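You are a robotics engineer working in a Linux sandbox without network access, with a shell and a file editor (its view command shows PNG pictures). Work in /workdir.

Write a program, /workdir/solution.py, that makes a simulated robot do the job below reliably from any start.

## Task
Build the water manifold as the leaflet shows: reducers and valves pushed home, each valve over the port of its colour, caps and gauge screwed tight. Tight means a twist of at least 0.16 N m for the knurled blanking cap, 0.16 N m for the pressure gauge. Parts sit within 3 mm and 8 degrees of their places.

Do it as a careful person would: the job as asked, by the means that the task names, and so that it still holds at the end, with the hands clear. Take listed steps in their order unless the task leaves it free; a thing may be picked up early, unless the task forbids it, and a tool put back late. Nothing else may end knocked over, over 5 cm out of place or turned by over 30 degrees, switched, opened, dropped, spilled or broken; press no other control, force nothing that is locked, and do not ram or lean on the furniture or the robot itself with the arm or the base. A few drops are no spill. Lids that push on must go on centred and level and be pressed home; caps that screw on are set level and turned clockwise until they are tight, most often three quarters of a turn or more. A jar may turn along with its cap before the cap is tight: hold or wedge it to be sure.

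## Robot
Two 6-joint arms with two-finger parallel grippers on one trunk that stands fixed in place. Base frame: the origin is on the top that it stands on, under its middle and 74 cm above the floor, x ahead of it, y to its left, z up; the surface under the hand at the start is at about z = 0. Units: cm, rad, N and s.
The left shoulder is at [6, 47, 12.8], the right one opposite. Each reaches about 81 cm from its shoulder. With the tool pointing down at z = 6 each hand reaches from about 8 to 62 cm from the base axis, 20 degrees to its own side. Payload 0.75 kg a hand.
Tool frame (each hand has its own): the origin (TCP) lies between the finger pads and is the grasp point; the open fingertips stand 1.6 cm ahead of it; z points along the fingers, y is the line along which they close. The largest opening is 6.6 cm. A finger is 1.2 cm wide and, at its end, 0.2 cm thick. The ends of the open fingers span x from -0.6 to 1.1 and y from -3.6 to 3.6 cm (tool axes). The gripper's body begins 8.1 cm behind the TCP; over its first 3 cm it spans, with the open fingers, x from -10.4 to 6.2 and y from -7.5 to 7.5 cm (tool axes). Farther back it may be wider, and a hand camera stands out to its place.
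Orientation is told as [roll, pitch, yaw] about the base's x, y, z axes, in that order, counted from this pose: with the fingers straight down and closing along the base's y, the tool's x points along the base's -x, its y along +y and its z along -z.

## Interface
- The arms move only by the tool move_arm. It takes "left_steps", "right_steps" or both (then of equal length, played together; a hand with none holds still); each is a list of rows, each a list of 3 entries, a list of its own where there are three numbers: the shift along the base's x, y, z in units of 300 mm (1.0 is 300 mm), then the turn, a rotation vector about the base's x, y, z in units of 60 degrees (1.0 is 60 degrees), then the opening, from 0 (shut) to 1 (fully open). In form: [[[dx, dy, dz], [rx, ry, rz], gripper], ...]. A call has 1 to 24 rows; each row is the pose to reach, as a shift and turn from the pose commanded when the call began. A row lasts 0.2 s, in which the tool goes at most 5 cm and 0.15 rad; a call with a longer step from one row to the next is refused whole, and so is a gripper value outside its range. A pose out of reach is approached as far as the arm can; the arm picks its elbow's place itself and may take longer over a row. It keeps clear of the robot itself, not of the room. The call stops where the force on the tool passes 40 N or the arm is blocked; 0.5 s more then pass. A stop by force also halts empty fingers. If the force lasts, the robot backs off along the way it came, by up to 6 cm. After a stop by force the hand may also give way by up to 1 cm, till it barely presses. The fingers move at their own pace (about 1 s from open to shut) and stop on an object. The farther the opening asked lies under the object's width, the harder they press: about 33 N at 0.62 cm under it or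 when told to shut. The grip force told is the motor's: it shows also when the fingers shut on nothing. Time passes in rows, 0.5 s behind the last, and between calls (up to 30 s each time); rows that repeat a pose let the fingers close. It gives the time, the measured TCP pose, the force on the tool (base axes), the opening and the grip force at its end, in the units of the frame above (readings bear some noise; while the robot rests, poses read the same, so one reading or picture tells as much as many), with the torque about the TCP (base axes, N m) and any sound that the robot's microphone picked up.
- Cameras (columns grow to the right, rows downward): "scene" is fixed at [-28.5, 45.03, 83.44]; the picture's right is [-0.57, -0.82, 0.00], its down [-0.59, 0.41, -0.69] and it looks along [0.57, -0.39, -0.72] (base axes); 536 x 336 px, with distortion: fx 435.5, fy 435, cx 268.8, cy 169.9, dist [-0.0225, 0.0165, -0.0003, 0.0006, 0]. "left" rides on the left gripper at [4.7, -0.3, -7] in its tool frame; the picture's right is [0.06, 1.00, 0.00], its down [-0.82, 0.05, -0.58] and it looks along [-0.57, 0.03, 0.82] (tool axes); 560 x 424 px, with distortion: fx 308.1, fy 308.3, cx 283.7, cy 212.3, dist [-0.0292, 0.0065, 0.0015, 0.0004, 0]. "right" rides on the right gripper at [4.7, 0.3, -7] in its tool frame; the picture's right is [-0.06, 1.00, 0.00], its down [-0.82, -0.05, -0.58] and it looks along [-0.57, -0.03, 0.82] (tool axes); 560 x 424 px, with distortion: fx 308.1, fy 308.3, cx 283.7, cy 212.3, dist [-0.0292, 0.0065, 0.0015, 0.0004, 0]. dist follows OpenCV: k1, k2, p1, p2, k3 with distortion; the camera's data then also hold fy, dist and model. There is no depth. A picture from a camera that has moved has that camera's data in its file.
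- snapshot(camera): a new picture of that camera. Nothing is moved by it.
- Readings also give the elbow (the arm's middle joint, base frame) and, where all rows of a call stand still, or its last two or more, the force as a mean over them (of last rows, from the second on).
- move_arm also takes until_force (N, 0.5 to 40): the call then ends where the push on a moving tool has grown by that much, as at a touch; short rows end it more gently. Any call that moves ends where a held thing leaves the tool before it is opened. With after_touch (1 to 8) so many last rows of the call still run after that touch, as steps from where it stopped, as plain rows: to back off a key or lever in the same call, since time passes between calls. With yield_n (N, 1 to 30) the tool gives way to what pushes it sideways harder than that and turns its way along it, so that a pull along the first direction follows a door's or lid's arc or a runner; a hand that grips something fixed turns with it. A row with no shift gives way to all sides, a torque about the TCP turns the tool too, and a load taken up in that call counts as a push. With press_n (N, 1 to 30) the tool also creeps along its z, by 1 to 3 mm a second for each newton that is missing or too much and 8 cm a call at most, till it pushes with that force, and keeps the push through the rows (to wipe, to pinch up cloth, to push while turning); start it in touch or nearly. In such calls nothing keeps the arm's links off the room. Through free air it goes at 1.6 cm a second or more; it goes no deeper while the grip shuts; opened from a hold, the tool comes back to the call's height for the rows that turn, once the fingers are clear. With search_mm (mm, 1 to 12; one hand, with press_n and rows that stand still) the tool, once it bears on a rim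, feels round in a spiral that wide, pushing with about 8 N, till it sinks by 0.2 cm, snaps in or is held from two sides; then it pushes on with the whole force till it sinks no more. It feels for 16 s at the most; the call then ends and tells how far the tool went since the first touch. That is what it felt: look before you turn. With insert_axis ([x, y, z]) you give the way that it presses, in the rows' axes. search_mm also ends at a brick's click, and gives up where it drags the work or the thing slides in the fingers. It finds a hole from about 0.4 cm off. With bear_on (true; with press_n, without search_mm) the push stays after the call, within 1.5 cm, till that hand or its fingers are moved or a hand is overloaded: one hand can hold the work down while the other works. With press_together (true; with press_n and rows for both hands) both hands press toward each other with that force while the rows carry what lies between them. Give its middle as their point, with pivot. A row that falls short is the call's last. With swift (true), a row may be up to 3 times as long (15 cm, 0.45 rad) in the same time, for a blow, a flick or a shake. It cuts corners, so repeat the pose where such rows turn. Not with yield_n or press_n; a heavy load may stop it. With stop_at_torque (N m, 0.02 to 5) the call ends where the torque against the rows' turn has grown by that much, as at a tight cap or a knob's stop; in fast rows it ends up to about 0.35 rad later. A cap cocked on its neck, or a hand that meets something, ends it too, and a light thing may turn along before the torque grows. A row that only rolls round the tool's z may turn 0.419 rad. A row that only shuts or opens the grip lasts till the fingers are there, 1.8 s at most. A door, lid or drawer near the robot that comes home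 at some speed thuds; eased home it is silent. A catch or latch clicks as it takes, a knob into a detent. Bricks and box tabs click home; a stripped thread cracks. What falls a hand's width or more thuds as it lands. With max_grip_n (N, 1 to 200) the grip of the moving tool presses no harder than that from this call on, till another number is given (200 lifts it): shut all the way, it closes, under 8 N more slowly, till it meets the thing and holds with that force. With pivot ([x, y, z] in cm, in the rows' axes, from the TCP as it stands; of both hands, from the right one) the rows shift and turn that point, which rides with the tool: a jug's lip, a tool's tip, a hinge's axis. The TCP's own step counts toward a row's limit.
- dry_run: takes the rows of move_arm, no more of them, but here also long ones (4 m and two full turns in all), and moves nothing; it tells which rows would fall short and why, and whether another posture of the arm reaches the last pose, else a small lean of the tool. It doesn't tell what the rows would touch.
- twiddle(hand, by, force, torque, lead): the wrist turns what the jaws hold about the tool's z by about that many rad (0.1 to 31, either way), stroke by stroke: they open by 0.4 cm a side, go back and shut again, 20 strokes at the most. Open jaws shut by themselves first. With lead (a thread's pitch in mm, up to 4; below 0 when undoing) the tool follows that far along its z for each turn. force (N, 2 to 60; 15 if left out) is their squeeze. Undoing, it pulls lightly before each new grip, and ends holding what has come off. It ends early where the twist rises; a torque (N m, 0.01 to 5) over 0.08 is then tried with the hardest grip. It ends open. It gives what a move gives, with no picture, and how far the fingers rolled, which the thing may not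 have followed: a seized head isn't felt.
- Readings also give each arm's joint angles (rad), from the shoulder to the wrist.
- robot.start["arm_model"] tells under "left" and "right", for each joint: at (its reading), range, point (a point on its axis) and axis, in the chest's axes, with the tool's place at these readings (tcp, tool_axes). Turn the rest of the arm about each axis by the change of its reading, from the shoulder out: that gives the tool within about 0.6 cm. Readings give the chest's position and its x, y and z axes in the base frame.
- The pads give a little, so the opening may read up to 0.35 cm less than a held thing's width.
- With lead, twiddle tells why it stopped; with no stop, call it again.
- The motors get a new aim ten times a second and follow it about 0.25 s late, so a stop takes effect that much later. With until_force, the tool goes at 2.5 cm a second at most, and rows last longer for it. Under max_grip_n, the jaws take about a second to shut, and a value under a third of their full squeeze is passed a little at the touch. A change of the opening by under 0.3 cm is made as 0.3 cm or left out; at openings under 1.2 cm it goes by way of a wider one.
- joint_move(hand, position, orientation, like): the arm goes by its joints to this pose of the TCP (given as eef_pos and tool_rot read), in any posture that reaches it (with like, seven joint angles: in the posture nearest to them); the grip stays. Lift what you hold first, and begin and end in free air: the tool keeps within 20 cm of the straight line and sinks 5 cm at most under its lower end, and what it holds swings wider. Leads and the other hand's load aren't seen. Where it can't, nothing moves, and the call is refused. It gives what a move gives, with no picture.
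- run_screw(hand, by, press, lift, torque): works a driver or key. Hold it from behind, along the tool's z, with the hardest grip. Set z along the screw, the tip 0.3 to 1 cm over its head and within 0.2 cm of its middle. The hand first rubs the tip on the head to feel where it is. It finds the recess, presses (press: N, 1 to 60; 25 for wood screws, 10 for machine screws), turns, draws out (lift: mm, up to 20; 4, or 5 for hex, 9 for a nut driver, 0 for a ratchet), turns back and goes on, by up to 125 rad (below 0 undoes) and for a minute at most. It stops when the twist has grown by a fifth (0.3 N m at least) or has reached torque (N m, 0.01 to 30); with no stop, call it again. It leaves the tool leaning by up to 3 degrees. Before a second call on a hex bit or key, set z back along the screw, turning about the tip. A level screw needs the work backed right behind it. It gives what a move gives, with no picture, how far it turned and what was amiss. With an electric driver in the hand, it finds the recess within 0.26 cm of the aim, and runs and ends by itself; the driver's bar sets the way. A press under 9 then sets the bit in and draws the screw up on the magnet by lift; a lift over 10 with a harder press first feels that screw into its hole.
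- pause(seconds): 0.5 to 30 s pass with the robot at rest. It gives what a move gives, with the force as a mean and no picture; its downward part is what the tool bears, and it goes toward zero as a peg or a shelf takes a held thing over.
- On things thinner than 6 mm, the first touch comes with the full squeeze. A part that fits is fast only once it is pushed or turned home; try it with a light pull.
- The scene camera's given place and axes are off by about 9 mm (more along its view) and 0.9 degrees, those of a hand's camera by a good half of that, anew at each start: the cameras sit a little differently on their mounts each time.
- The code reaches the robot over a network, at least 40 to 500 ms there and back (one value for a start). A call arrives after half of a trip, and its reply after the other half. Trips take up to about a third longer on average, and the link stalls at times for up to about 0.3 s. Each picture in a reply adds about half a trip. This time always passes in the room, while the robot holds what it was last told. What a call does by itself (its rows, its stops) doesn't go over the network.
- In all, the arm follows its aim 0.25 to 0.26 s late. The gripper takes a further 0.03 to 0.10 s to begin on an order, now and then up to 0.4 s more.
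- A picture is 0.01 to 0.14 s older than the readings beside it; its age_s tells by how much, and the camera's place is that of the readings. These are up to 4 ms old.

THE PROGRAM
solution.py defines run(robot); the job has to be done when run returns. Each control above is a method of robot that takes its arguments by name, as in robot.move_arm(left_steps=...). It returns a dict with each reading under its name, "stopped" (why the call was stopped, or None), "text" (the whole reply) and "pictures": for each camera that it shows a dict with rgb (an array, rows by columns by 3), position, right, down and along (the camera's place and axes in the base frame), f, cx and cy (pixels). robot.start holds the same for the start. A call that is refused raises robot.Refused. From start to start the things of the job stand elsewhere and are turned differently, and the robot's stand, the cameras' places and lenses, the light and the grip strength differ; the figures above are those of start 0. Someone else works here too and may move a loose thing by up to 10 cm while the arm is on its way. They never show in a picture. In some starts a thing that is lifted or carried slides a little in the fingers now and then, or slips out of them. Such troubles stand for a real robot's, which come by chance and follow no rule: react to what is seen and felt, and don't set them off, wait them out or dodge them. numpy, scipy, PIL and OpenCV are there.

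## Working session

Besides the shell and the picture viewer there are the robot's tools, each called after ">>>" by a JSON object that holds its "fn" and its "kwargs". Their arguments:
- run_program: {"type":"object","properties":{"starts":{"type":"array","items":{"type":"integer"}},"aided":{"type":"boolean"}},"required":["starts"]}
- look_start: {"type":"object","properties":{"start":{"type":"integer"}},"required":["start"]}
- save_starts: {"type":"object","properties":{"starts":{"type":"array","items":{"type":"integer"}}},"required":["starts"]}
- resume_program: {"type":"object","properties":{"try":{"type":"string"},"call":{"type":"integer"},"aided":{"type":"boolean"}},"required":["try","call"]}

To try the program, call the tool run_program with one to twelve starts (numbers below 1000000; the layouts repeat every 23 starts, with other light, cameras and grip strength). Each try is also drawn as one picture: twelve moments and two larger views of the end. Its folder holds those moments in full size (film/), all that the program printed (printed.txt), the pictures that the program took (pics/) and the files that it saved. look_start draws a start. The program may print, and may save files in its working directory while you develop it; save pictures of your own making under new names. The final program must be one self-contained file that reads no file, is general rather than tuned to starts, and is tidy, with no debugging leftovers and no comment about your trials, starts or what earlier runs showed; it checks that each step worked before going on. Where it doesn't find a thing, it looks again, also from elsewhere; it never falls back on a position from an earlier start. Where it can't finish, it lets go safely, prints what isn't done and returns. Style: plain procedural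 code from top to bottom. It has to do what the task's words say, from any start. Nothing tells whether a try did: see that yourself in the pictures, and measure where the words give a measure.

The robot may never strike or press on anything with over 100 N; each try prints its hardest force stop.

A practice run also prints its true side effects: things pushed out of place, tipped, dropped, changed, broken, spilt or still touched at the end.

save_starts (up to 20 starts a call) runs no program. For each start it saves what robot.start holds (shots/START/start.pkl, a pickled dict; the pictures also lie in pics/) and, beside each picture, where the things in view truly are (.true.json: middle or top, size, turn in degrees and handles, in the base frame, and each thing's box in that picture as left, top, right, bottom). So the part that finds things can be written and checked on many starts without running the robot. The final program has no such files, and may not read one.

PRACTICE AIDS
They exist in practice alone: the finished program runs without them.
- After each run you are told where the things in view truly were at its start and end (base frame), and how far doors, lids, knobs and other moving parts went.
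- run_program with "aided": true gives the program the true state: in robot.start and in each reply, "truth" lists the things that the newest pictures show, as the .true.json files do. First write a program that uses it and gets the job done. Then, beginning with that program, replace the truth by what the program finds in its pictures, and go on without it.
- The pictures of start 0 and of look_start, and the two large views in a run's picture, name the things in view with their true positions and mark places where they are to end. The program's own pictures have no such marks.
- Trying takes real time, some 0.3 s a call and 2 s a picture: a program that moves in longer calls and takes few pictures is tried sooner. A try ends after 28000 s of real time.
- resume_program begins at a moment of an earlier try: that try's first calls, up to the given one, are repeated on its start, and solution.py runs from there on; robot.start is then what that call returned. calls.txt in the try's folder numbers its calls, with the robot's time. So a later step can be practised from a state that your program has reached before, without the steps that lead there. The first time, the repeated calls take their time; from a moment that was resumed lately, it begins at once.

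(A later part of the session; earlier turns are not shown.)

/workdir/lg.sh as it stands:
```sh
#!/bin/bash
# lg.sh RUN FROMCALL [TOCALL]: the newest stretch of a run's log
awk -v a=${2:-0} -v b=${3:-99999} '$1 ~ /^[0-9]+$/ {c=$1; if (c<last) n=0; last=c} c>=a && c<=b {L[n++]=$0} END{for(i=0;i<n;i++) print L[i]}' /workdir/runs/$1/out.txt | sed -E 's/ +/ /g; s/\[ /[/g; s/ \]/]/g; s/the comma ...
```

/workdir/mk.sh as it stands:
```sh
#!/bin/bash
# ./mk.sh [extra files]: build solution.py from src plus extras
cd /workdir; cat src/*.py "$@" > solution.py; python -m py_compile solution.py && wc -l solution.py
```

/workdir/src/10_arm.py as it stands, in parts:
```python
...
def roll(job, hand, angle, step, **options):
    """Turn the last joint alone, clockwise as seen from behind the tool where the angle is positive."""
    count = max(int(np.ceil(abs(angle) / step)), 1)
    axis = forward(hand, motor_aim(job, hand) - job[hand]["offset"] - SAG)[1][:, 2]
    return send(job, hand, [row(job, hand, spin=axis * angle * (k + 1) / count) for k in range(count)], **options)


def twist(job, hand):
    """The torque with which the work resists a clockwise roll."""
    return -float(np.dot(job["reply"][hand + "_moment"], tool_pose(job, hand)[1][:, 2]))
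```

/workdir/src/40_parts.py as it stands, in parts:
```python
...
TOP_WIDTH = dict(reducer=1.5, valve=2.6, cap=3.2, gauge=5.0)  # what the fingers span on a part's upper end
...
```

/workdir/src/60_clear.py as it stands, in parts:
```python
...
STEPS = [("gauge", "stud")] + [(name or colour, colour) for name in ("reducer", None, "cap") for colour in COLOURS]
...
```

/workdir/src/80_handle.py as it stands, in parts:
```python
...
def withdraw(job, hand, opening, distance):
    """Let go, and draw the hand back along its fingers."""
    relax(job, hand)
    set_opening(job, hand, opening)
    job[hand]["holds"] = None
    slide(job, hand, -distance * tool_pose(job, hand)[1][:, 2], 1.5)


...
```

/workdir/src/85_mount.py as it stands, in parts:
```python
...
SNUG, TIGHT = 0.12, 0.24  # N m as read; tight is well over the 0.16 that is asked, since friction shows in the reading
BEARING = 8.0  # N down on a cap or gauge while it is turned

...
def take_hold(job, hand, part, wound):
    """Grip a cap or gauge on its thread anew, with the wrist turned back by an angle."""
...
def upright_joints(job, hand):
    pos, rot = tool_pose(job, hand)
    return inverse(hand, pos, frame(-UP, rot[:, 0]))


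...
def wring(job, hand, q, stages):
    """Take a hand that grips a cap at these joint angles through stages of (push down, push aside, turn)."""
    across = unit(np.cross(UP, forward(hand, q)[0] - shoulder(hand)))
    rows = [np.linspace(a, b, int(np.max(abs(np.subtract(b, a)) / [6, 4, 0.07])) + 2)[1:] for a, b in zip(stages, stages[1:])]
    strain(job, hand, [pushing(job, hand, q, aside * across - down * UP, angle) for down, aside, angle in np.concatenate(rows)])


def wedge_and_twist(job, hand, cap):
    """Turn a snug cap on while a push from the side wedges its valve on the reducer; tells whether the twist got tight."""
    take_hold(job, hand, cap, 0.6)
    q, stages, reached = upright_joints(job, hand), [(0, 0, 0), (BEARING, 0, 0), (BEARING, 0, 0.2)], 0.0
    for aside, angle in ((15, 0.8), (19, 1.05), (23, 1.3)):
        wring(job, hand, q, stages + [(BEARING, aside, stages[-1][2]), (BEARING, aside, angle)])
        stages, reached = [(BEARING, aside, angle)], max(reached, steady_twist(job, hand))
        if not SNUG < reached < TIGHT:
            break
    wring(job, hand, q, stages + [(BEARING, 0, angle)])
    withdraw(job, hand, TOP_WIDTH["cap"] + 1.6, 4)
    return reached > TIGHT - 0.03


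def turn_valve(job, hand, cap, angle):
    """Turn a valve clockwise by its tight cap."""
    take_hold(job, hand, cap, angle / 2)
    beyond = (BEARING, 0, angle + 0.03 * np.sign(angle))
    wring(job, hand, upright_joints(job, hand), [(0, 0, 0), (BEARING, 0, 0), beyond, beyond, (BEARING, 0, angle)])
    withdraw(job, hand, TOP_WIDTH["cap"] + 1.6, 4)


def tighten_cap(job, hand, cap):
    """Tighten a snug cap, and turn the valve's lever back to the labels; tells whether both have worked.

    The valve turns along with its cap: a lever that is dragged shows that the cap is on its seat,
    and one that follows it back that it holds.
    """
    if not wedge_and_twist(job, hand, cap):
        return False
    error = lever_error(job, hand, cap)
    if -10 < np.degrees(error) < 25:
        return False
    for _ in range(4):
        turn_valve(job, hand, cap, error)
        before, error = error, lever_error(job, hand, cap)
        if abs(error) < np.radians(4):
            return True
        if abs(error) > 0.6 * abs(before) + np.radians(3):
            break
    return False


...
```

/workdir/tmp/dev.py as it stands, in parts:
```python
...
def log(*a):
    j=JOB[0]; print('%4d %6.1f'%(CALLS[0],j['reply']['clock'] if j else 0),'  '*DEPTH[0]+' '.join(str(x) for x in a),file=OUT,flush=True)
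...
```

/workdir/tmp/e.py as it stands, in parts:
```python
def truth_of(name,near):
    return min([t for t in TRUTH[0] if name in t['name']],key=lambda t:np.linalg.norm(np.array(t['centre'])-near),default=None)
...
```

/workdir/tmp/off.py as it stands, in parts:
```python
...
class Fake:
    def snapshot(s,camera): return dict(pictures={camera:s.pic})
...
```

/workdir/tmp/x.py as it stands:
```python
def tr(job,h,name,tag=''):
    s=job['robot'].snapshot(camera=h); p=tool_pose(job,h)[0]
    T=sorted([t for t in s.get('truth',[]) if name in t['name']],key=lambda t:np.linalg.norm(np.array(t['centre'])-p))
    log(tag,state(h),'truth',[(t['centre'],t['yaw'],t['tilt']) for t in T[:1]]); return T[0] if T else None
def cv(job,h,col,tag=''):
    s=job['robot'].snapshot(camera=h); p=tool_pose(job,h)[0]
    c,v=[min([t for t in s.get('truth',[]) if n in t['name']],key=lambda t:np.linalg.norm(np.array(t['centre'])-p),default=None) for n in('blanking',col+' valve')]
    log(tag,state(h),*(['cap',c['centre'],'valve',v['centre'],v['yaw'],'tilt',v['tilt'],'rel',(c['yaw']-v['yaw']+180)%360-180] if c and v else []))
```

```bash
cd /workdir && W=190 ./lg.sh 042_start40 540 576 | grep -E 'enter|mouth|nudge|locate|settle|grip' | tail -24; echo;  W=190 ./lg.sh 042_start32 248 330 | grep -E 'enter|put_down|mouth|locate|pick|stock|grip' | cut -c1-190 | head -40
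```

```text
 545 1030.2 mouth blue [23.22 17.59 12.39] [0.05 -0.09 -0.01]
 550 1038.0 settle left [23.22 17.58 18.37] 0.110 8 -> 0.091 [4] tcp [23.25 17.62 18.29] z [0.02 0.01] q5 1.08 F [-4 8 0] tw -0.02 w 2.53 
 551 1039.2 nudge [23.21 17.58 17.27] tcp [23.33 17.48 17.91] z [0.03 -0.01] q5 1.08 F [2 -2 15] tw -0.00 w 2.53 
 552 1040.2 nudge [23.22 17.58 17.27] tcp [23.31 17.51 17.86] z [0.03 -0.01] q5 1.08 F [2 -2 16] tw -0.03 w 2.53 
 553 1041.2 nudge [23.23 17.56 17.32] tcp [23.29 17.54 17.86] z [0.03 -0.01] q5 1.08 F [0 1 5] tw -0.04 w 2.53 
 554 1042.3 nudge [23.23 17.56 17.32] tcp [23.33 17.48 17.9] z [0.03 -0.] q5 1.08 F [-1 4 11] tw -0.05 w 2.53 
 556 1044.8 settle left [23.36 17.5 20.9] 0.800 3 -> 0.303 [1] tcp [23.19 17.33 20.81] z [0.01 0.01] q5 1.08 F [-4 8 -1] tw -0.00 w 2.53 
 558 1046.1 locate blue sure 0.81 at [22.31 19.94 20.67] moved [0.02 0.01 -0.03] [-0.3 0.6 -0.1] tilt 0.7 yaw 179.8 | err [0.18 -0.36 -0.03] tilt 1 yaw -91.0
 558 1046.1 locate reducer plugged sure 0.80 at [23.18 17.59 8.66] moved [0.02 -0.09 -0.04] [-0.9 1.2 -0.] tilt 1.4 yaw 179.5 | err [0.18 -0.41 -0.04] tilt 0 yaw -110.0
 558 1046.1 mouth blue [23.26 17.65 12.36] [0.09 -0.03 -0.04]
 562 1053.4 settle left [23.25 17.64 18.32] 0.110 8 -> 0.095 [3] tcp [23.24 17.71 18.22] z [0.03 0.] q5 1.08 F [-4 5 0] tw 0.05 w 2.53 
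 563 1054.4 nudge [23.24 17.65 17.23] tcp [23.44 17.63 17.93] z [0.05 -0.02] q5 1.09 F [-1 3 10] tw 0.01 w 2.53 
 564 1055.5 nudge [23.25 17.63 17.25] tcp [23.47 17.64 17.86] z [0.05 -0.02] q5 1.08 F [-1 4 10] tw 0.00 w 2.53 
 565 1056.5 nudge [23.25 17.63 17.25] tcp [23.49 17.61 17.87] z [0.04 -0.01] q5 1.08 F [2 2 12] tw -0.04 w 2.53 
 566 1057.5 nudge [23.25 17.64 17.22] tcp [23.49 17.61 17.87] z [0.04 -0.01] q5 1.08 F [4 -1 23] tw 0.00 w 2.53 
 568 1060.1 settle left [23.49 17.61 20.87] 0.800 3 -> 0.189 [1] tcp [23.39 17.53 20.8] z [0.03 -0.] q5 1.08 F [-3 6 -1] tw 0.01 w 2.53 
 570 1061.3 locate blue sure 0.82 at [22.52 20.15 20.71] moved [0.01 0. 0.] [-0.1 0.8 0.9] tilt 0.9 yaw 178.9 | err [0.19 -0.33 0.01] tilt 1 yaw -92.0
 570 1061.3 locate reducer plugged sure 0.80 at [23.22 17.64 8.65] moved [0.05 -0.04 -0.05] [0.1 0.5 0.] tilt 0.5 yaw 179.6 | err [0.22 -0.36 -0.05] tilt 0 yaw -110.0
 570 1061.3 mouth blue [23.25 17.63 12.35] [0.08 -0.05 -0.05]
 572 1066.5 settle left [23.46 17.62 18.31] 0.110 8 -> 0.052 [1] tcp [23.44 17.67 18.3] z [0.05 -0.] q5 1.10 F [1 -2 5] tw 0.01 w 2.53 
 573 1067.7 nudge [23.45 17.64 17.23] tcp [23.67 17.77 17.86] z [0.07 -0.01] q5 1.10 F [0 -2 19] tw 0.00 w 2.53 
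 574 1068.7 nudge [23.47 17.62 17.23] tcp [23.63 17.76 17.86] z [0.06 -0.01] q5 1.11 F [0 5 8] tw -0.08 w 2.53 
 575 1069.7 nudge [23.47 17.62 17.23] tcp [23.69 17.75 17.83] z [0.05 -0.02] q5 1.09 F [-1 5 13] tw -0.06 w 2.53 
 576 1070.7 nudge [23.47 17.61 17.25] tcp [23.63 17.71 17.89] z [0.06 -0.01] q5 1.10 F [-2 8 12] tw -0.03 w 2.53 

 248 486.7 locate gauge sure 0.56 at [6.52 -15.31 9.98] moved [-0.26 0.07 -0.19] [0.2 -18.8 0.] tilt 19.5 yaw 1.5 | err [0.02 -0.31 -0.12] tilt 43 yaw -125.0
 248 486.7 > enter right stud
 250 492.2 locate gauge sure 0.91 at [26.84 -17.85 14.67] moved [-0.36 -0.04 -0.08] [1.7 -20.7 1.4] tilt 39.3 yaw -115.1 | err [-0.06 0.25 -0.03] tilt 42 yaw 116.0
 250 492.2 mouth stud [27.88 -14.83 6.22] [-0.03 0.01 0.02]
 250 492.2 > put_down right ()
 253 500.7 locate gauge sure 0.91 at [29.1 -30.64 8.76] moved [-0.03 -0.04 -0.09] [1.2 -3.8 1.8] tilt 4.7 yaw 28.4 | err [-0.1 0.26 0.06] tilt 5 yaw -84.0
 258 510.3 !! enter RuntimeError("the gauge doesn't go onto its place")
 295 573.7 stock [27.79 -0.83 0.01] 14 blu(45,-23)0.95 red(37,-8)0.93 cap(26,42)0.81 gau(34,-34)0.80 gre(46,-7)0.80 red(46,32)0.75 cap(26,-27)0.75 yel(50,-16)0.75 red(40,21)0.71 red(7,22)0.7
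 295 573.7 > pick right gauge[34.2 -34. 1.6] False {}
 298 580.1 locate gauge sure 0.96 at [34.13 -33.98 1.64] moved [-0.07 0.02 0.04] [0. 0. 0.] tilt 0.0 yaw -0.0 | err [0.03 0.22 0.04] tilt 0 yaw -83.0
 302 585.5 locate gauge sure 0.66 at [34.13 -33.98 1.66] moved [0. 0.01 0.02] [-0. -0. 0.] tilt 0.0 yaw 0.0 | err [0.03 0.22 0.06] tilt 0 yaw -83.0
 304 589.4 grip right 5.000 -> True [1] tcp [33.99 -34. 3.02] z [-0. 0.] q5 0.44 F [4 1 8] tw 0.02 w 4.82 
 307 593.1 locate gauge sure 0.68 at [34.24 -33.73 9.74] moved [-0.14 -0.01 0.02] [0.1 -0.3 0.] tilt 0.4 yaw -0.2 | err [0.04 0.27 0.04] tilt 0 yaw -82.0
 307 593.1 > enter right stud
 309 595.9 locate gauge sure 0.68 at [26.99 -17.52 14.84] moved [0. -0. -0.] [0. -0. 0.] tilt 0.3 yaw 0.0 | err [-0.01 0.18 0.04] tilt 0 yaw -82.0
 309 595.9 mouth stud [27.88 -14.82 6.22] [-0.03 0.02 0.02]
 315 610.7 < enter [27.88 -14.82 6.22]
```

```bash
cd /workdir && cat src/80_handle.py src/40_parts.py
```

```text
# ---------------------------------------------------------------- picking, moving and handing over

SURE = 0.4


def grip(job, hand, width):
    """Shut the fingers; tells whether they met a thing of about this width."""
    return abs(set_opening(job, hand, 0) - (width - 0.12)) < 0.4


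def look_at_held(job, hand):
    """Measure how the held part sits in the fingers now; returns the view, with that part masked."""
    held = job[hand]["holds"]
    if job["reply"][hand + "_grip_width"] < 0.8:
        raise RuntimeError(f"the {label(held['name'])} slipped out of the {hand} hand")
    view = look(job, hand)
    for scale in (1, 2.5):
        pose, sureness = locate(view, held["name"], chain(view["tool"], held["pose"]), view["tool"][1],
                                scale * np.array([0.3, 0.08, 0.3]), scale * np.array([1.5, 6, 2]))
        if sureness > SURE:
            held["pose"] = chain(reverse(view["tool"]), pose)
            mask_balls(view, spine(dict(held, pose=pose)))
            return view
    raise RuntimeError(f"the {label(held['name'])} isn't seen in the {hand} hand")


def withdraw(job, hand, opening, distance):
    """Let go, and draw the hand back along its fingers."""
    relax(job, hand)
    set_opening(job, hand, opening)
    job[hand]["holds"] = None
    slide(job, hand, -distance * tool_pose(job, hand)[1][:, 2], 1.5)


def choose_grasp(job, parts, hands, to_move):
    """The best of all grasps of these parts with these hands, as (hand, part, to_move, grasp), or None."""
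    options = [(hand, part, to_move, best_grasp(job, hand, part, to_move, surroundings(job, part)))
               for part in parts for hand in hands]
    return min([option for option in options if option[3]], key=lambda option: option[3]["cost"], default=None)


def find_again(job, hand, part):
    """Look for a loose part where it was seen last; returns it as it lies now, or None."""
    view = look(job, hand)
    update_parts(job, view, part["pose"][0])
    near = [other for other in job["parts"]
            if other["name"] == part["name"] and np.linalg.norm(other["pose"][0] - part["pose"][0]) < 3]
    for candidate in near:
        pose, sureness = locate_resting(view, candidate)
        if sureness > SURE:
            candidate["pose"] = pose
            return candidate
        job["parts"] = [other for other in job["parts"] if other is not candidate]
    job["refuted"].append((part["name"], part["pose"][0]))
    return None


def drag(job, hand, part, grasp):
    """Pinch a part that lies too close to the arm's foot or to the manifold, and pull it a little away from there."""
    pos, rot = part["pose"]
    outward = (pos - shoulder(hand)) * [1, 1, 0]
    away = 3 * unit(outward if np.linalg.norm(outward) < 20 else (pos - on_manifold(job["manifold"], [0, 0, 0])) * [1, 0, 0])
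    set_opening(job, hand, 0)
    slide(job, hand, away, 0.4)
    withdraw(job, hand, grasp["opening"], HOVER)
    find_again(job, hand, dict(part, pose=(pos + away, rot)))


def take(job, hand, part, to_move, grasp):
    """Take a loose part off the bench, unless it has been moved or can only be dragged into the open."""
    for _ in range(3):
        hover = backed(grasp["pose"], HOVER)
        set_opening(job, hand, grasp["opening"])
        travel(job, hand, hover)
        part = find_again(job, hand, part)
        grasp = part and best_grasp(job, hand, part, to_move, surroundings(job, part))
        if not grasp:
            return
        if np.linalg.norm(turn_vector(hover[1].T @ grasp["pose"][1])) < 0.2:
            break
    set_opening(job, hand, grasp["opening"])
    settle(job, hand, *backed(grasp["pose"], HOVER), 1.0)
    settle(job, hand, *backed(grasp["pose"], 2.6), 0.3)
    seen, sureness = locate_resting(look(job, hand), part)
    moved = seen[0] - part["pose"][0]
    there = sureness > SURE and np.linalg.norm(moved) < 0.7
    there = there and settle(job, hand, grasp["pose"][0] + moved, grasp["pose"][1]) < 0.4
    if there and grasp["drag"]:
        drag(job, hand, part, grasp)
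    elif not (there and grip(job, hand, grasp["width"])):
        withdraw(job, hand, grasp["opening"], HOVER)
    else:
        job["parts"] = [other for other in job["parts"] if other is not part]
        purpose = "move" if to_move else "pass" if kind_of(part["name"]) in LYING else "mount"
        job[hand]["holds"] = dict(name=part["name"], pose=grasp["in_hand"], lay=part["pose"], opening=grasp["opening"],
                                  purpose=purpose, offers=0)
        slide(job, hand, 3 * UP)
        slide(job, hand, -5 * grasp["pose"][1][:, 2], 1.5)
        look_at_held(job, hand)


def pick(job, hand, part, to_move, grasp):
    """Try a grasp, and remember it if it has come to nothing."""
    park(job, OTHER[hand])
    try:
        take(job, hand, part, to_move, grasp)
    finally:
        job[hand]["missed"] = [] if job[hand]["holds"] else job[hand]["missed"] + [grasp["pose"]]


def laying_pose(held):
    """The held part on the bench: as it lay or, where the hand can't get so low, leaning so that it tips over."""
    def height(rot, balls):
        pos, axes = chain((np.zeros(3), rot), reverse(held["pose"]))
        return np.max(balls[:, 3] - balls[:, :3] @ axes[2] - pos[2])

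    gripper, rest = hand_balls(held["opening"]), held["lay"][0][2]
    if height(held["lay"][1], gripper) < rest + 0.3:
        return held["lay"]
    rots = [TOOL_DOWN @ turn_y(pitch) @ held["pose"][1] for pitch in (0.7, -0.7, 0)]
    return min(((max(height(rot, np.r_[gripper, spine(held)]), rest) * UP, rot) for rot in rots), key=lambda pose: pose[0][2])


def put_down(job, hand, takers):
    """Lay the held part on a free spot from which one of the takers can pick it for use."""
    held = job[hand]["holds"]
    for _ in range(3):
        world = surroundings(job, more=[seated_part(job, name, station) for name, station in STEPS])
        pose = free_place(job, hand, dict(held, pose=laying_pose(held)), held["pose"], held["opening"], takers, world)
        if pose is None:
            break
        travel(job, hand, backed(chain(pose, reverse(held["pose"])), HOVER))
        update_parts(job, look_at_held(job, hand), pose[0])
        placed = dict(name=held["name"], pose=pose)
        if gap_between(spine(placed), surroundings(job)[1]) > 1.2:
            tool = chain(pose, reverse(held["pose"]))
            settle(job, hand, *backed(tool, 2), 0.5)
            down = settle(job, hand, *tool, 0.2, 2) < 0.45
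            if down:
                job["parts"].append(placed)
                return withdraw(job, hand, held["opening"], HOVER)
            job["scenery"].append(box(pose[0], [2, 2, 1]))  # something unseen is in the way
            relax(job, hand)
            slide(job, hand, HOVER * UP)
    raise RuntimeError(f"no free spot for the {label(held['name'])}")


def clear_the_way(job):
    """Move the parts that the hands could no longer get at once the manifold is built up."""
    stacks = [seated_part(job, name, station) for name, station in STEPS]

    def hemmed_in(part):
        grasps = [best_grasp(job, hand, part, False, surroundings(job, part, stacks)) for hand in SIDE]
        return part["name"] != "gauge" and not any(grasp and grasp["cost"] < 16 for grasp in grasps)

    for _ in range(10):
        for hand in SIDE:
            if job[hand]["holds"]:
                name = job[hand]["holds"]["name"]
                put_down(job, hand, pickers(job, name, name) if name in COLOURS else list(SIDE))
        choice = choose_grasp(job, [part for part in job["parts"] if hemmed_in(part)], SIDE, True)
        if choice is None:
            return
        pick(job, *choice)


def hand_over(job, giver):
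    """Pass a reducer or valve to the other hand, which takes it end on by its upper end."""
    taker, held = OTHER[giver], job[giver]["holds"]
    name = held["name"]
    width = TOP_WIDTH[kind_of(name)]
    pose, side = plan_hand_over(job, giver)
    travel(job, giver, pose)
    look_at_held(job, giver)
    part = chain(tool_pose(job, giver), held["pose"])
    set_opening(job, taker, width + 2.1)
    travel(job, taker, backed(taker_pose(name, part, side), 7))
    for back, spread in ((3.4, 0.4), (0, 0.2)):
        part, sureness = locate(look(job, taker), name, part, part[1], [spread] * 3, [2, 2, 3])
        if sureness < SURE:
            raise RuntimeError(f"the {taker} hand doesn't see the {label(name)} that is held out to it")
        settle(job, taker, *backed(taker_pose(name, part, side), back), 0.15 + 0.04 * back)
    if not grip(job, taker, width):
        withdraw(job, taker, width + 2.1, 7)
        raise RuntimeError(f"the {taker} hand missed the {label(name)}")
    job[taker]["holds"] = dict(held, pose=chain(reverse(taker_pose(name, part, side)), part), opening=width + 2.1,
                               purpose="mount", offers=0)
    withdraw(job, giver, job["reply"][giver + "_grip_width"] + 1.8, 7)
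    park(job, giver)


def fetch(job, name, station):
    """Get a part upright into a hand that reaches the station; returns that hand."""
    hands = pickers(job, name, station)
    for _ in range(10):
        holder = next((hand for hand in SIDE if job[hand]["holds"]), None)
        parts = [part for part in job["parts"] if part["name"] == name]
        if holder is None and not parts:
            search(job, name)
        elif holder is None:
            choice = choose_grasp(job, parts, hands, False) or choose_grasp(job, parts, SIDE, True)
            if choice is None:
                raise RuntimeError(f"the {label(name)} can't be gripped where it lies")
            pick(job, *choice)
        elif job[holder]["holds"]["purpose"] == "move" or job[holder]["holds"]["offers"] == 2:
            put_down(job, holder, hands)
        elif job[holder]["holds"]["purpose"] == "pass":
            job[holder]["holds"]["offers"] += 1
            hand_over(job, holder)
        else:
            return holder
    raise RuntimeError(f"the {label(name)} couldn't be picked up")


# ---------------------------------------------------------------- the parts

# Each part's frame has its origin in the middle and z toward its upper end; a valve's lever is on its +x side.
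# A shape is a list of cylinders on that axis: (from z, to z, radius).
# "plugged" is what shows of a reducer in its port, and "capped" is a valve with its cap on.
SHAPES = dict(reducer=[(-3.66, 0.11, 1.08), (0.43, 3.7, 0.735)], plugged=[(-1.35, 0.11, 1.08), (0.43, 3.7, 0.735)],
              valve=[(-2.76, 1.6, 1.335), (1.6, 2.82, 1.28)], cap=[(-0.8, 0.55, 1.7), (0.55, 0.8, 1.585)],
              capped=[(-2.76, 1.6, 1.335), (1.6, 2.95, 1.7), (2.95, 3.2, 1.585)], gauge=[(-0.5, 1.6, 2.5)])
BOTTOM = dict(gauge=-1.6, reducer=-3.7, valve=-2.78, cap=-0.8)
TOP_WIDTH = dict(reducer=1.5, valve=2.6, cap=3.2, gauge=5.0)  # what the fingers span on a part's upper end
TOP_MARK = dict(reducer=0.605, plugged=0.605, valve=0.8, gauge=2.22)  # radius of the bore or dial in the upper face
LEVER = np.array([[2.05, -0.66, -1.41], [2.64, 0.66, 1.19]])
WITH_LEVER, LYING, ALIKE = ("valve", "capped"), ("reducer", "valve"), ("reducer", "cap")
LEVER_DROOP = np.radians(13)
REST_HEIGHT = dict(reducer=1.1, valve=1.35, cap=0.8, gauge=1.6)
PAINT = dict(blue="blue", green="green", red="red", yellow="gold", reducer="copper", cap="gold", gauge="white")


def kind_of(name):
    return "valve" if name in COLOURS else name


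def label(name):
    return name + " valve" if name in COLOURS else name


def inside_part(kind, points, shrink=0.05):
    radius, z = np.hypot(points[..., 0], points[..., 1]), points[..., 2]
    inside = np.any([(radius < r - shrink) & (z > low + shrink) & (z < high - shrink)
                     for low, high, r in SHAPES[kind]], 0)
    if kind in WITH_LEVER:
        inside |= np.all((points > LEVER[0] + shrink) & (points < LEVER[1] - shrink), -1)
    return inside


def part_outline(kind, pos, rot, view):
    """The rims, flanks and lever edges of a part at a pose, and which of them the part itself doesn't hide."""
    eye = (view["eye"] - pos) @ rot
    far = np.hypot(eye[0], eye[1])
    pieces = [circle([0, 0, SHAPES[kind][-1][1]], TOP_MARK[kind], 32)] if kind in TOP_MARK else []
    for low, high, radius in SHAPES[kind]:
        pieces += [circle([0, 0, z], radius - 0.03, 28) for z in (low, high)]
        for side in (1, -1):
            angle = np.arctan2(eye[1], eye[0]) + side * np.arccos(min(radius / far, 1))
            x, y = radius * np.cos(angle), radius * np.sin(angle)
            pieces.append(segment([x, y, low], [x, y, high], int(5 * (high - low))))
    if kind in WITH_LEVER:
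        for x in LEVER[:, 0]:
            corners = [[x, LEVER[j, 1], LEVER[k, 2]] for j, k in ((0, 0), (1, 0), (1, 1), (0, 1))]
            pieces += [segment(corners[k - 1], corners[k], count) for k, count in enumerate((10, 4, 10, 4))]
    points, tangents = joined(pieces)
    sight = unit(eye - points)
    rays = points[:, None] + np.array([0.15, 0.3, 0.6, 1.0, 1.5, 2.2, 3.0, 4.0])[:, None] * sight[:, None]
    visible = ~inside_part(kind, rays).any(1) & (abs(np.sum(tangents * sight, 1)) < 0.96)
    if kind in ("reducer", "plugged") and eye[2] > 6:  # seen end on, the thin rim would be taken for the bore's edge
        visible &= (points[:, 2] < 3.69) | (np.hypot(points[:, 0], points[:, 1]) < 0.65)
    return points @ rot.T + pos, tangents @ rot.T, visible


def colour_scorer(view, name, kind):
    """A function that tells, for a pose, by how many pixels the part's colours prevail in its silhouette, and of how many."""
    free = (view["fingers"] == 0) & ~view["masks"]["dark"]
    body, top = (free * (2.0 * view["masks"][paint] - 1) for paint in (PAINT[name], "gold" if kind == "capped" else "white"))
    shape = [(1.6, 1.6, 2.22)] if kind == "gauge" else SHAPES[kind]
    solids = [(np.r_[circle([0, 0, low], radius, 14)[0], circle([0, 0, high], radius, 14)[0]], 2 if k and kind in WITH_LEVER else 1)
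              for k, (low, high, radius) in enumerate(shape)]
    if kind in WITH_LEVER:
        solids.append((np.array(list(itertools.product(*LEVER.T))), 1))
    if kind in TOP_MARK and kind != "gauge":
        solids.append((circle([0, 0, shape[-1][1]], TOP_MARK[kind], 14)[0], 0))

    def score(pos, rot):
        labels, eye = np.zeros(free.shape, np.uint8), (view["eye"] - pos) @ rot
        for corners, paint in sorted(solids, key=lambda solid: -np.linalg.norm(solid[0].mean(0) - eye)):
            hull = cv2.convexHull(np.rint(4 * project(view, corners @ rot.T + pos)).astype(np.int32))
            cv2.fillConvexPoly(labels, hull, paint, shift=2)
        column, line, width, height = cv2.boundingRect(labels)
        window = np.s_[line:line + height, column:column + width]
        labels = labels[window]
        return body[window][labels == 1].sum() + top[window][labels == 2].sum(), np.count_nonzero(labels[free[window]]) + 1

    return score


def edge_scorer(view, kind, pose, blur):
    """A function that tells, for many small shifts and turns of a part at once, how well its outline lies on edges."""
    points, tangents, visible = part_outline(kind, *pose, view)
    points, tangents = points[visible], tangents[visible]
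    nx, ny = (unit(project(view, points + 0.01 * tangents) - project(view, points))[:, ::-1] * [1, -1]).T
    smooth = cv2.GaussianBlur(np.sqrt(view["rgb"]), (0, 0), blur)
    gx, gy = (cv2.Sobel(smooth, -1, dx, 1 - dx) * blur / 8 for dx in (1, 0))
    slopes = np.dstack([np.sum(a * b, 2) for a, b in ((gx, gx), (gx, gy), (gy, gy))])
    slopes[view["fingers"] > 0] = 0.03, 0, 0.03

    def score(shifts, turns):
        moved = (points - pose[0]) @ Rotation.from_rotvec(-turns).as_matrix() + (pose[0] + shifts)[:, None]
        across = np.sum(sample(slopes, project(view, moved)) * np.c_[nx * nx, 2 * nx * ny, ny * ny], 2)
        return np.mean(across / (across + 0.08), 1)

    return score


def best_guess(rate, spread, count):
    """The values with the highest rating, sought by drawing ever closer round the best so far."""
    draws, centre, scatter = np.random.default_rng(0), np.zeros(len(spread)), 1.2 * spread
    for _ in range(6):
        tries = np.r_[[centre], centre + scatter * draws.standard_normal((count, len(spread)))]
        best = tries[np.argsort(0.003 * np.sum((tries / spread) ** 2, 1) - rate(tries))[:8]]
        centre, scatter = best[0], 0.6 * best.std(0) + 0.3 * scatter
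    return centre


def locate(view, name, pose, axes, shift, tilt, kind=None):
    """A part's pose in a view, from a guess that is off by about so many cm and degrees on the given axes.

    Also returns how sure it is, from 0 to 1: the share of the outline that meets an edge, if the colours agree.
    """
    def moved(values):
        return pose[0] + axes @ values[:3], turn(axes @ values[3:]) @ pose[1]

    def outline(values, view):
        return part_outline(kind, *moved(values), view)

    kind, spread = kind or kind_of(name), np.r_[shift, np.radians(tilt)]
    colours, edges = colour_scorer(view, name, kind), edge_scorer(view, kind, pose, 2.0)
    area, fits = colours(*pose)[1], [(-9.0, pose, 0.0)]
    for guess in (best_guess(lambda tries: [colours(*moved(values))[0] / area for values in tries], spread, 70),
                  best_guess(lambda tries: edges(tries[:, :3] @ axes.T, tries[:, 3:] @ axes.T), spread, 1200), np.zeros(6)):
        values, share, met = fit_outline([view], outline, np.zeros(6), spread, (5, 3, 2, 2), guess)
        agreement = np.divide(*colours(*moved(values)))
        if met > 15 and agreement > -0.2:
            fits.append((share + 0.3 * agreement - 0.003 * np.sum((values / spread) ** 2), moved(values), share))
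    return max(fits, key=lambda fit: fit[0])[1:]


def resting_pose(kind, place, heading, side=1):
    """A part on the bench: caps and the gauge stand, the others lie with their upper end along the heading."""
    pos = np.r_[place[:2], REST_HEIGHT[kind]]
    if kind in ("cap", "gauge"):
        return pos, np.eye(3)
    droop = LEVER_DROOP if kind == "valve" else 0.0
    lever = np.array([0, side * np.cos(droop), -np.sin(droop)])
    return pos, turn_z(heading) @ np.c_[lever, np.cross([1, 0, 0], lever), [1, 0, 0]]


def locate_resting(view, part):
    kind = kind_of(part["name"])
    along = unit(part["pose"][1][:, 2 if kind in LYING else 0] * [1, 1, 0])
    tilt = dict(reducer=[0.01, 0.1, 5], valve=[1, 0.1, 5]).get(kind, [0.01] * 3)
    return locate(view, part["name"], part["pose"], np.c_[along, np.cross(UP, along), UP], [0.3, 0.3, 0.03], tilt)
```

```bash
cd /workdir && python - <<'E'
import re
p='src/85_mount.py'; s=open(p).read()
a=s.index('def wedge_and_twist'); b=s.index('def turn_valve')
s=s[:a]+'''def wedge_and_twist(job, hand, cap, aside):
    """Turn a snug cap on while a push from the side wedges its valve on the reducer; returns the twist as read."""
    take_hold(job, hand, cap, 0.6)
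    q = upright_joints(job, hand)
    wring(job, hand, q, [(0, 0, 0), (BEARING, 0, 0), (BEARING, 0, 0.2), (BEARING, aside, 0.2), (BEARING, aside, 0.7)])
    readings = [twist(job, hand)]
    while len(readings) < 3 and not roll(job, hand, 0.12, 0.06)["stopped"]:
        readings.append(twist(job, hand))
    wring(job, hand, q, [(BEARING, aside, 0.94), (BEARING, 0, 0.94)])
    withdraw(job, hand, TOP_WIDTH["cap"] + 1.6, 4)
    return np.mean(readings)


'''+s[b:]
s=s.replace('''    The valve turns along with its cap: a lever that is dragged shows that the cap is on its seat,
    and one that follows it back that it holds.
    """
    if not wedge_and_twist(job, hand, cap):
        return False
''','''    The valve is wedged one way and then the other, so that the moment of that push drops out of the twist.
    It still turns along: a lever that is dragged shows that the cap is on its seat, and one that follows it back that it holds.
    """
    if np.mean([wedge_and_twist(job, hand, cap, aside) for aside in (WEDGE, -WEDGE)]) < TIGHT:
        return False
''')
s=s.replace('''BEARING = 8.0  # N down on a cap or gauge while it is turned''','''BEARING, WEDGE = 8.0, 15.0  # N down on a cap or gauge while it is turned, and sideways while a cap is tightened''')
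open(p,'w').write(s)
E
cat > tmp/e3.py <<'E'
_wt=wedge_and_twist
def wedge_and_twist(job,hand,cap,aside):
    r=_wt(job,hand,cap,aside)
    job['robot'].snapshot(camera=hand); p=cap['pose'][0]; c=truth_of('blanking',p); v=truth_of('valve',p)
    log('PEAK %.3f'%r,hand,aside,*([v['yaw'],'z',v['centre'][2],'rel',(c['yaw']-v['yaw']+180)%360-180] if c and v else []))
    return r
E
cat > tmp/e4.py <<'E'
# one station only, then extra wedges
_run2=run
def run(robot):
    st=['blue','green','yellow','red'][int(abs(robot.start['left_eef_pos'][0])*100)%4]
    STEPS[:]=[s for s in STEPS if s[1]==st]
    _run2(robot)
_st=screw_tight
def screw_tight(job,hand,part):
    _st(job,hand,part); log('EXTRA')
    for a in (15,-15,-12,12): wedge_and_twist(job,hand,part,a)
E
grep -n "STEPS *=" src/*.py; grep -n "STEPS" src/*.py | wc -l; ./mk.sh tmp/dev.py tmp/x.py tmp/e.py tmp/e3.py tmp/e4.py; cat src/75_survey.py
```

```text
src/60_clear.py:6:STEPS = [("gauge", "stud")] + [(name or colour, colour) for name in ("reducer", None, "cap") for colour in COLOURS]
5
1986 solution.py


# ---------------------------------------------------------------- looking over the bench

# The left hand's lookouts as x, y, z (cm), yaw and lean (degrees); the right hand's are their mirror images.
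LOOKOUTS = ((30, 44, 26, -8, 20), (40, 28, 25, -60, 10), (27, 9, 25, -10, 14), (20, 16, 21, -71, 0),
            (25, 18, 30, -116, 16), (22, 9, 28, 160, 20), (19, 26, 28, -175, 15))
LOOKOUT_SHIFTS = ((0, 0, 0), (-3, 4, 4), (4, 6, 2))


def lookouts(hand, shift):
    side = SIDE[hand]
    poses = [(np.add((x, y, z), shift) * [1.0, side, 1], turn_z(np.radians(side * yaw)) @ turn_y(np.radians(lean)) @ TOOL_DOWN)
             for x, y, z, yaw, lean in LOOKOUTS]
    return [within_reach(hand, pose, pose[0]) for pose in poses]


def manifold_lookouts(job, hand, count=6):
    """Poses from which a hand's camera sees the manifold, in postures as unlike as can be."""
    draws, world, options = np.random.default_rng(0), surroundings(job), []
    for _ in range(600):
        target = on_manifold(job["manifold"], [-1, draws.uniform(-12, 12), 4])
        rot = turn([*draws.uniform(-0.5, 0.5, 2), 0]) @ turn_z(draws.uniform(-np.pi, np.pi)) @ TOOL_DOWN
        pos = target - rot @ (draws.uniform(20, 28) * unit([-0.35, 0, 0.94]) + job[hand]["seat"][:3])
        q = joints_for(hand, pos, rot)
        if q is not None and q[4] > 0.5 and clearance(world, arm_balls(hand, q, FULL_OPENING)) > 4:
            options.append(q)
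    chosen = options[:1]
    while 0 < len(chosen) < count:
        chosen.append(max(options, key=lambda q: min(np.linalg.norm((q - c) * [2, 2, 2, 2, 2, 0.6]) for c in chosen)))
    return [forward(hand, q) for q in sorted(chosen, key=lambda q: q[5])]


def tour(job, hand, poses, camera):
    """Views from those of the poses that an empty hand can take safely."""
    views = []
    set_opening(job, hand, FULL_OPENING)
    for pose in poses:
        q = joints_for(hand, *pose)
        if q is not None and clearance(surroundings(job), present_balls(job, hand, q)) > 1.5:
            travel(job, hand, pose)
            views.append(camera(job, hand))
    park(job, hand)
    return views


def take_stock(job, views):
    job["scenery"], job["parts"] = find_scenery(job, views), []
    for part in find_parts(job, views):
        known = sum(other["name"] == part["name"] for other in job["parts"] + job["mounted"])
        if known < (len(COLOURS) if part["name"] in ALIKE else 1) or part["score"] > 0.62:
            job["parts"].append(part)


def first_survey(job):
    """Find the manifold, calibrate the arms on it, and find everything else."""
    views = []
    for hand in SIDE:
        park(job, hand)
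    for shift in LOOKOUT_SHIFTS:
        views += [view for hand in SIDE for view in tour(job, hand, lookouts(hand, shift), take_picture)]
        if calibrate(job, views) > 0.6:
            break
    else:
        raise RuntimeError("the manifold isn't found")
    take_stock(job, views)
    close = [view for hand in SIDE for view in tour(job, hand, manifold_lookouts(job, hand), take_picture)]
    calibrate(job, views + close)
    take_stock(job, views)


def look_round(job):
    """Look over the whole bench again, from other places than the last time."""
    job["rounds"] += 1
    shift = LOOKOUT_SHIFTS[job["rounds"] % len(LOOKOUT_SHIFTS)]
    for hand in SIDE:
        park(job, hand)
    take_stock(job, [view for hand in SIDE for view in tour(job, hand, lookouts(hand, shift), look)])


def search(job, name):
    for _ in LOOKOUT_SHIFTS:
        look_round(job)
        if any(part["name"] == name for part in job["parts"]):
            return
    raise RuntimeError(f"no loose {label(name)} is to be seen")


def update_parts(job, view, centre, reach=14):
    """Bring the list of loose parts up to date with what a close view shows round a place."""
    def plain(part):
        pixels = project(view, spine(part)[:, :3])
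        return np.mean(in_picture(view, pixels, 8) & (sample(view["fingers"], pixels) == 0)) > 0.9

    def gone(part):
        paint = cv2.dilate(view["masks"][PAINT[part["name"]]].astype(np.uint8), np.ones((9, 9)))
        bare = view["masks"]["wood"] & (paint == 0) & (view["fingers"] == 0)
        return sample(bare.astype(np.uint8), project(view, spine(part)[:, :3])).mean() > 0.6

    def replaced(old):
        return any(gap_between(spine(old), spine(new)) < -0.7 or old["name"] == new["name"] not in ALIKE for new in found)

    area = (centre[0] - reach, centre[0] + reach, centre[1] - reach, centre[1] + reach)
    found = [part for part in find_parts(job, [view], area) if part["score"] > 0.65 and plain(part)]
    job["parts"] = found + [part for part in job["parts"] if not gone(part) and not replaced(part)]
```

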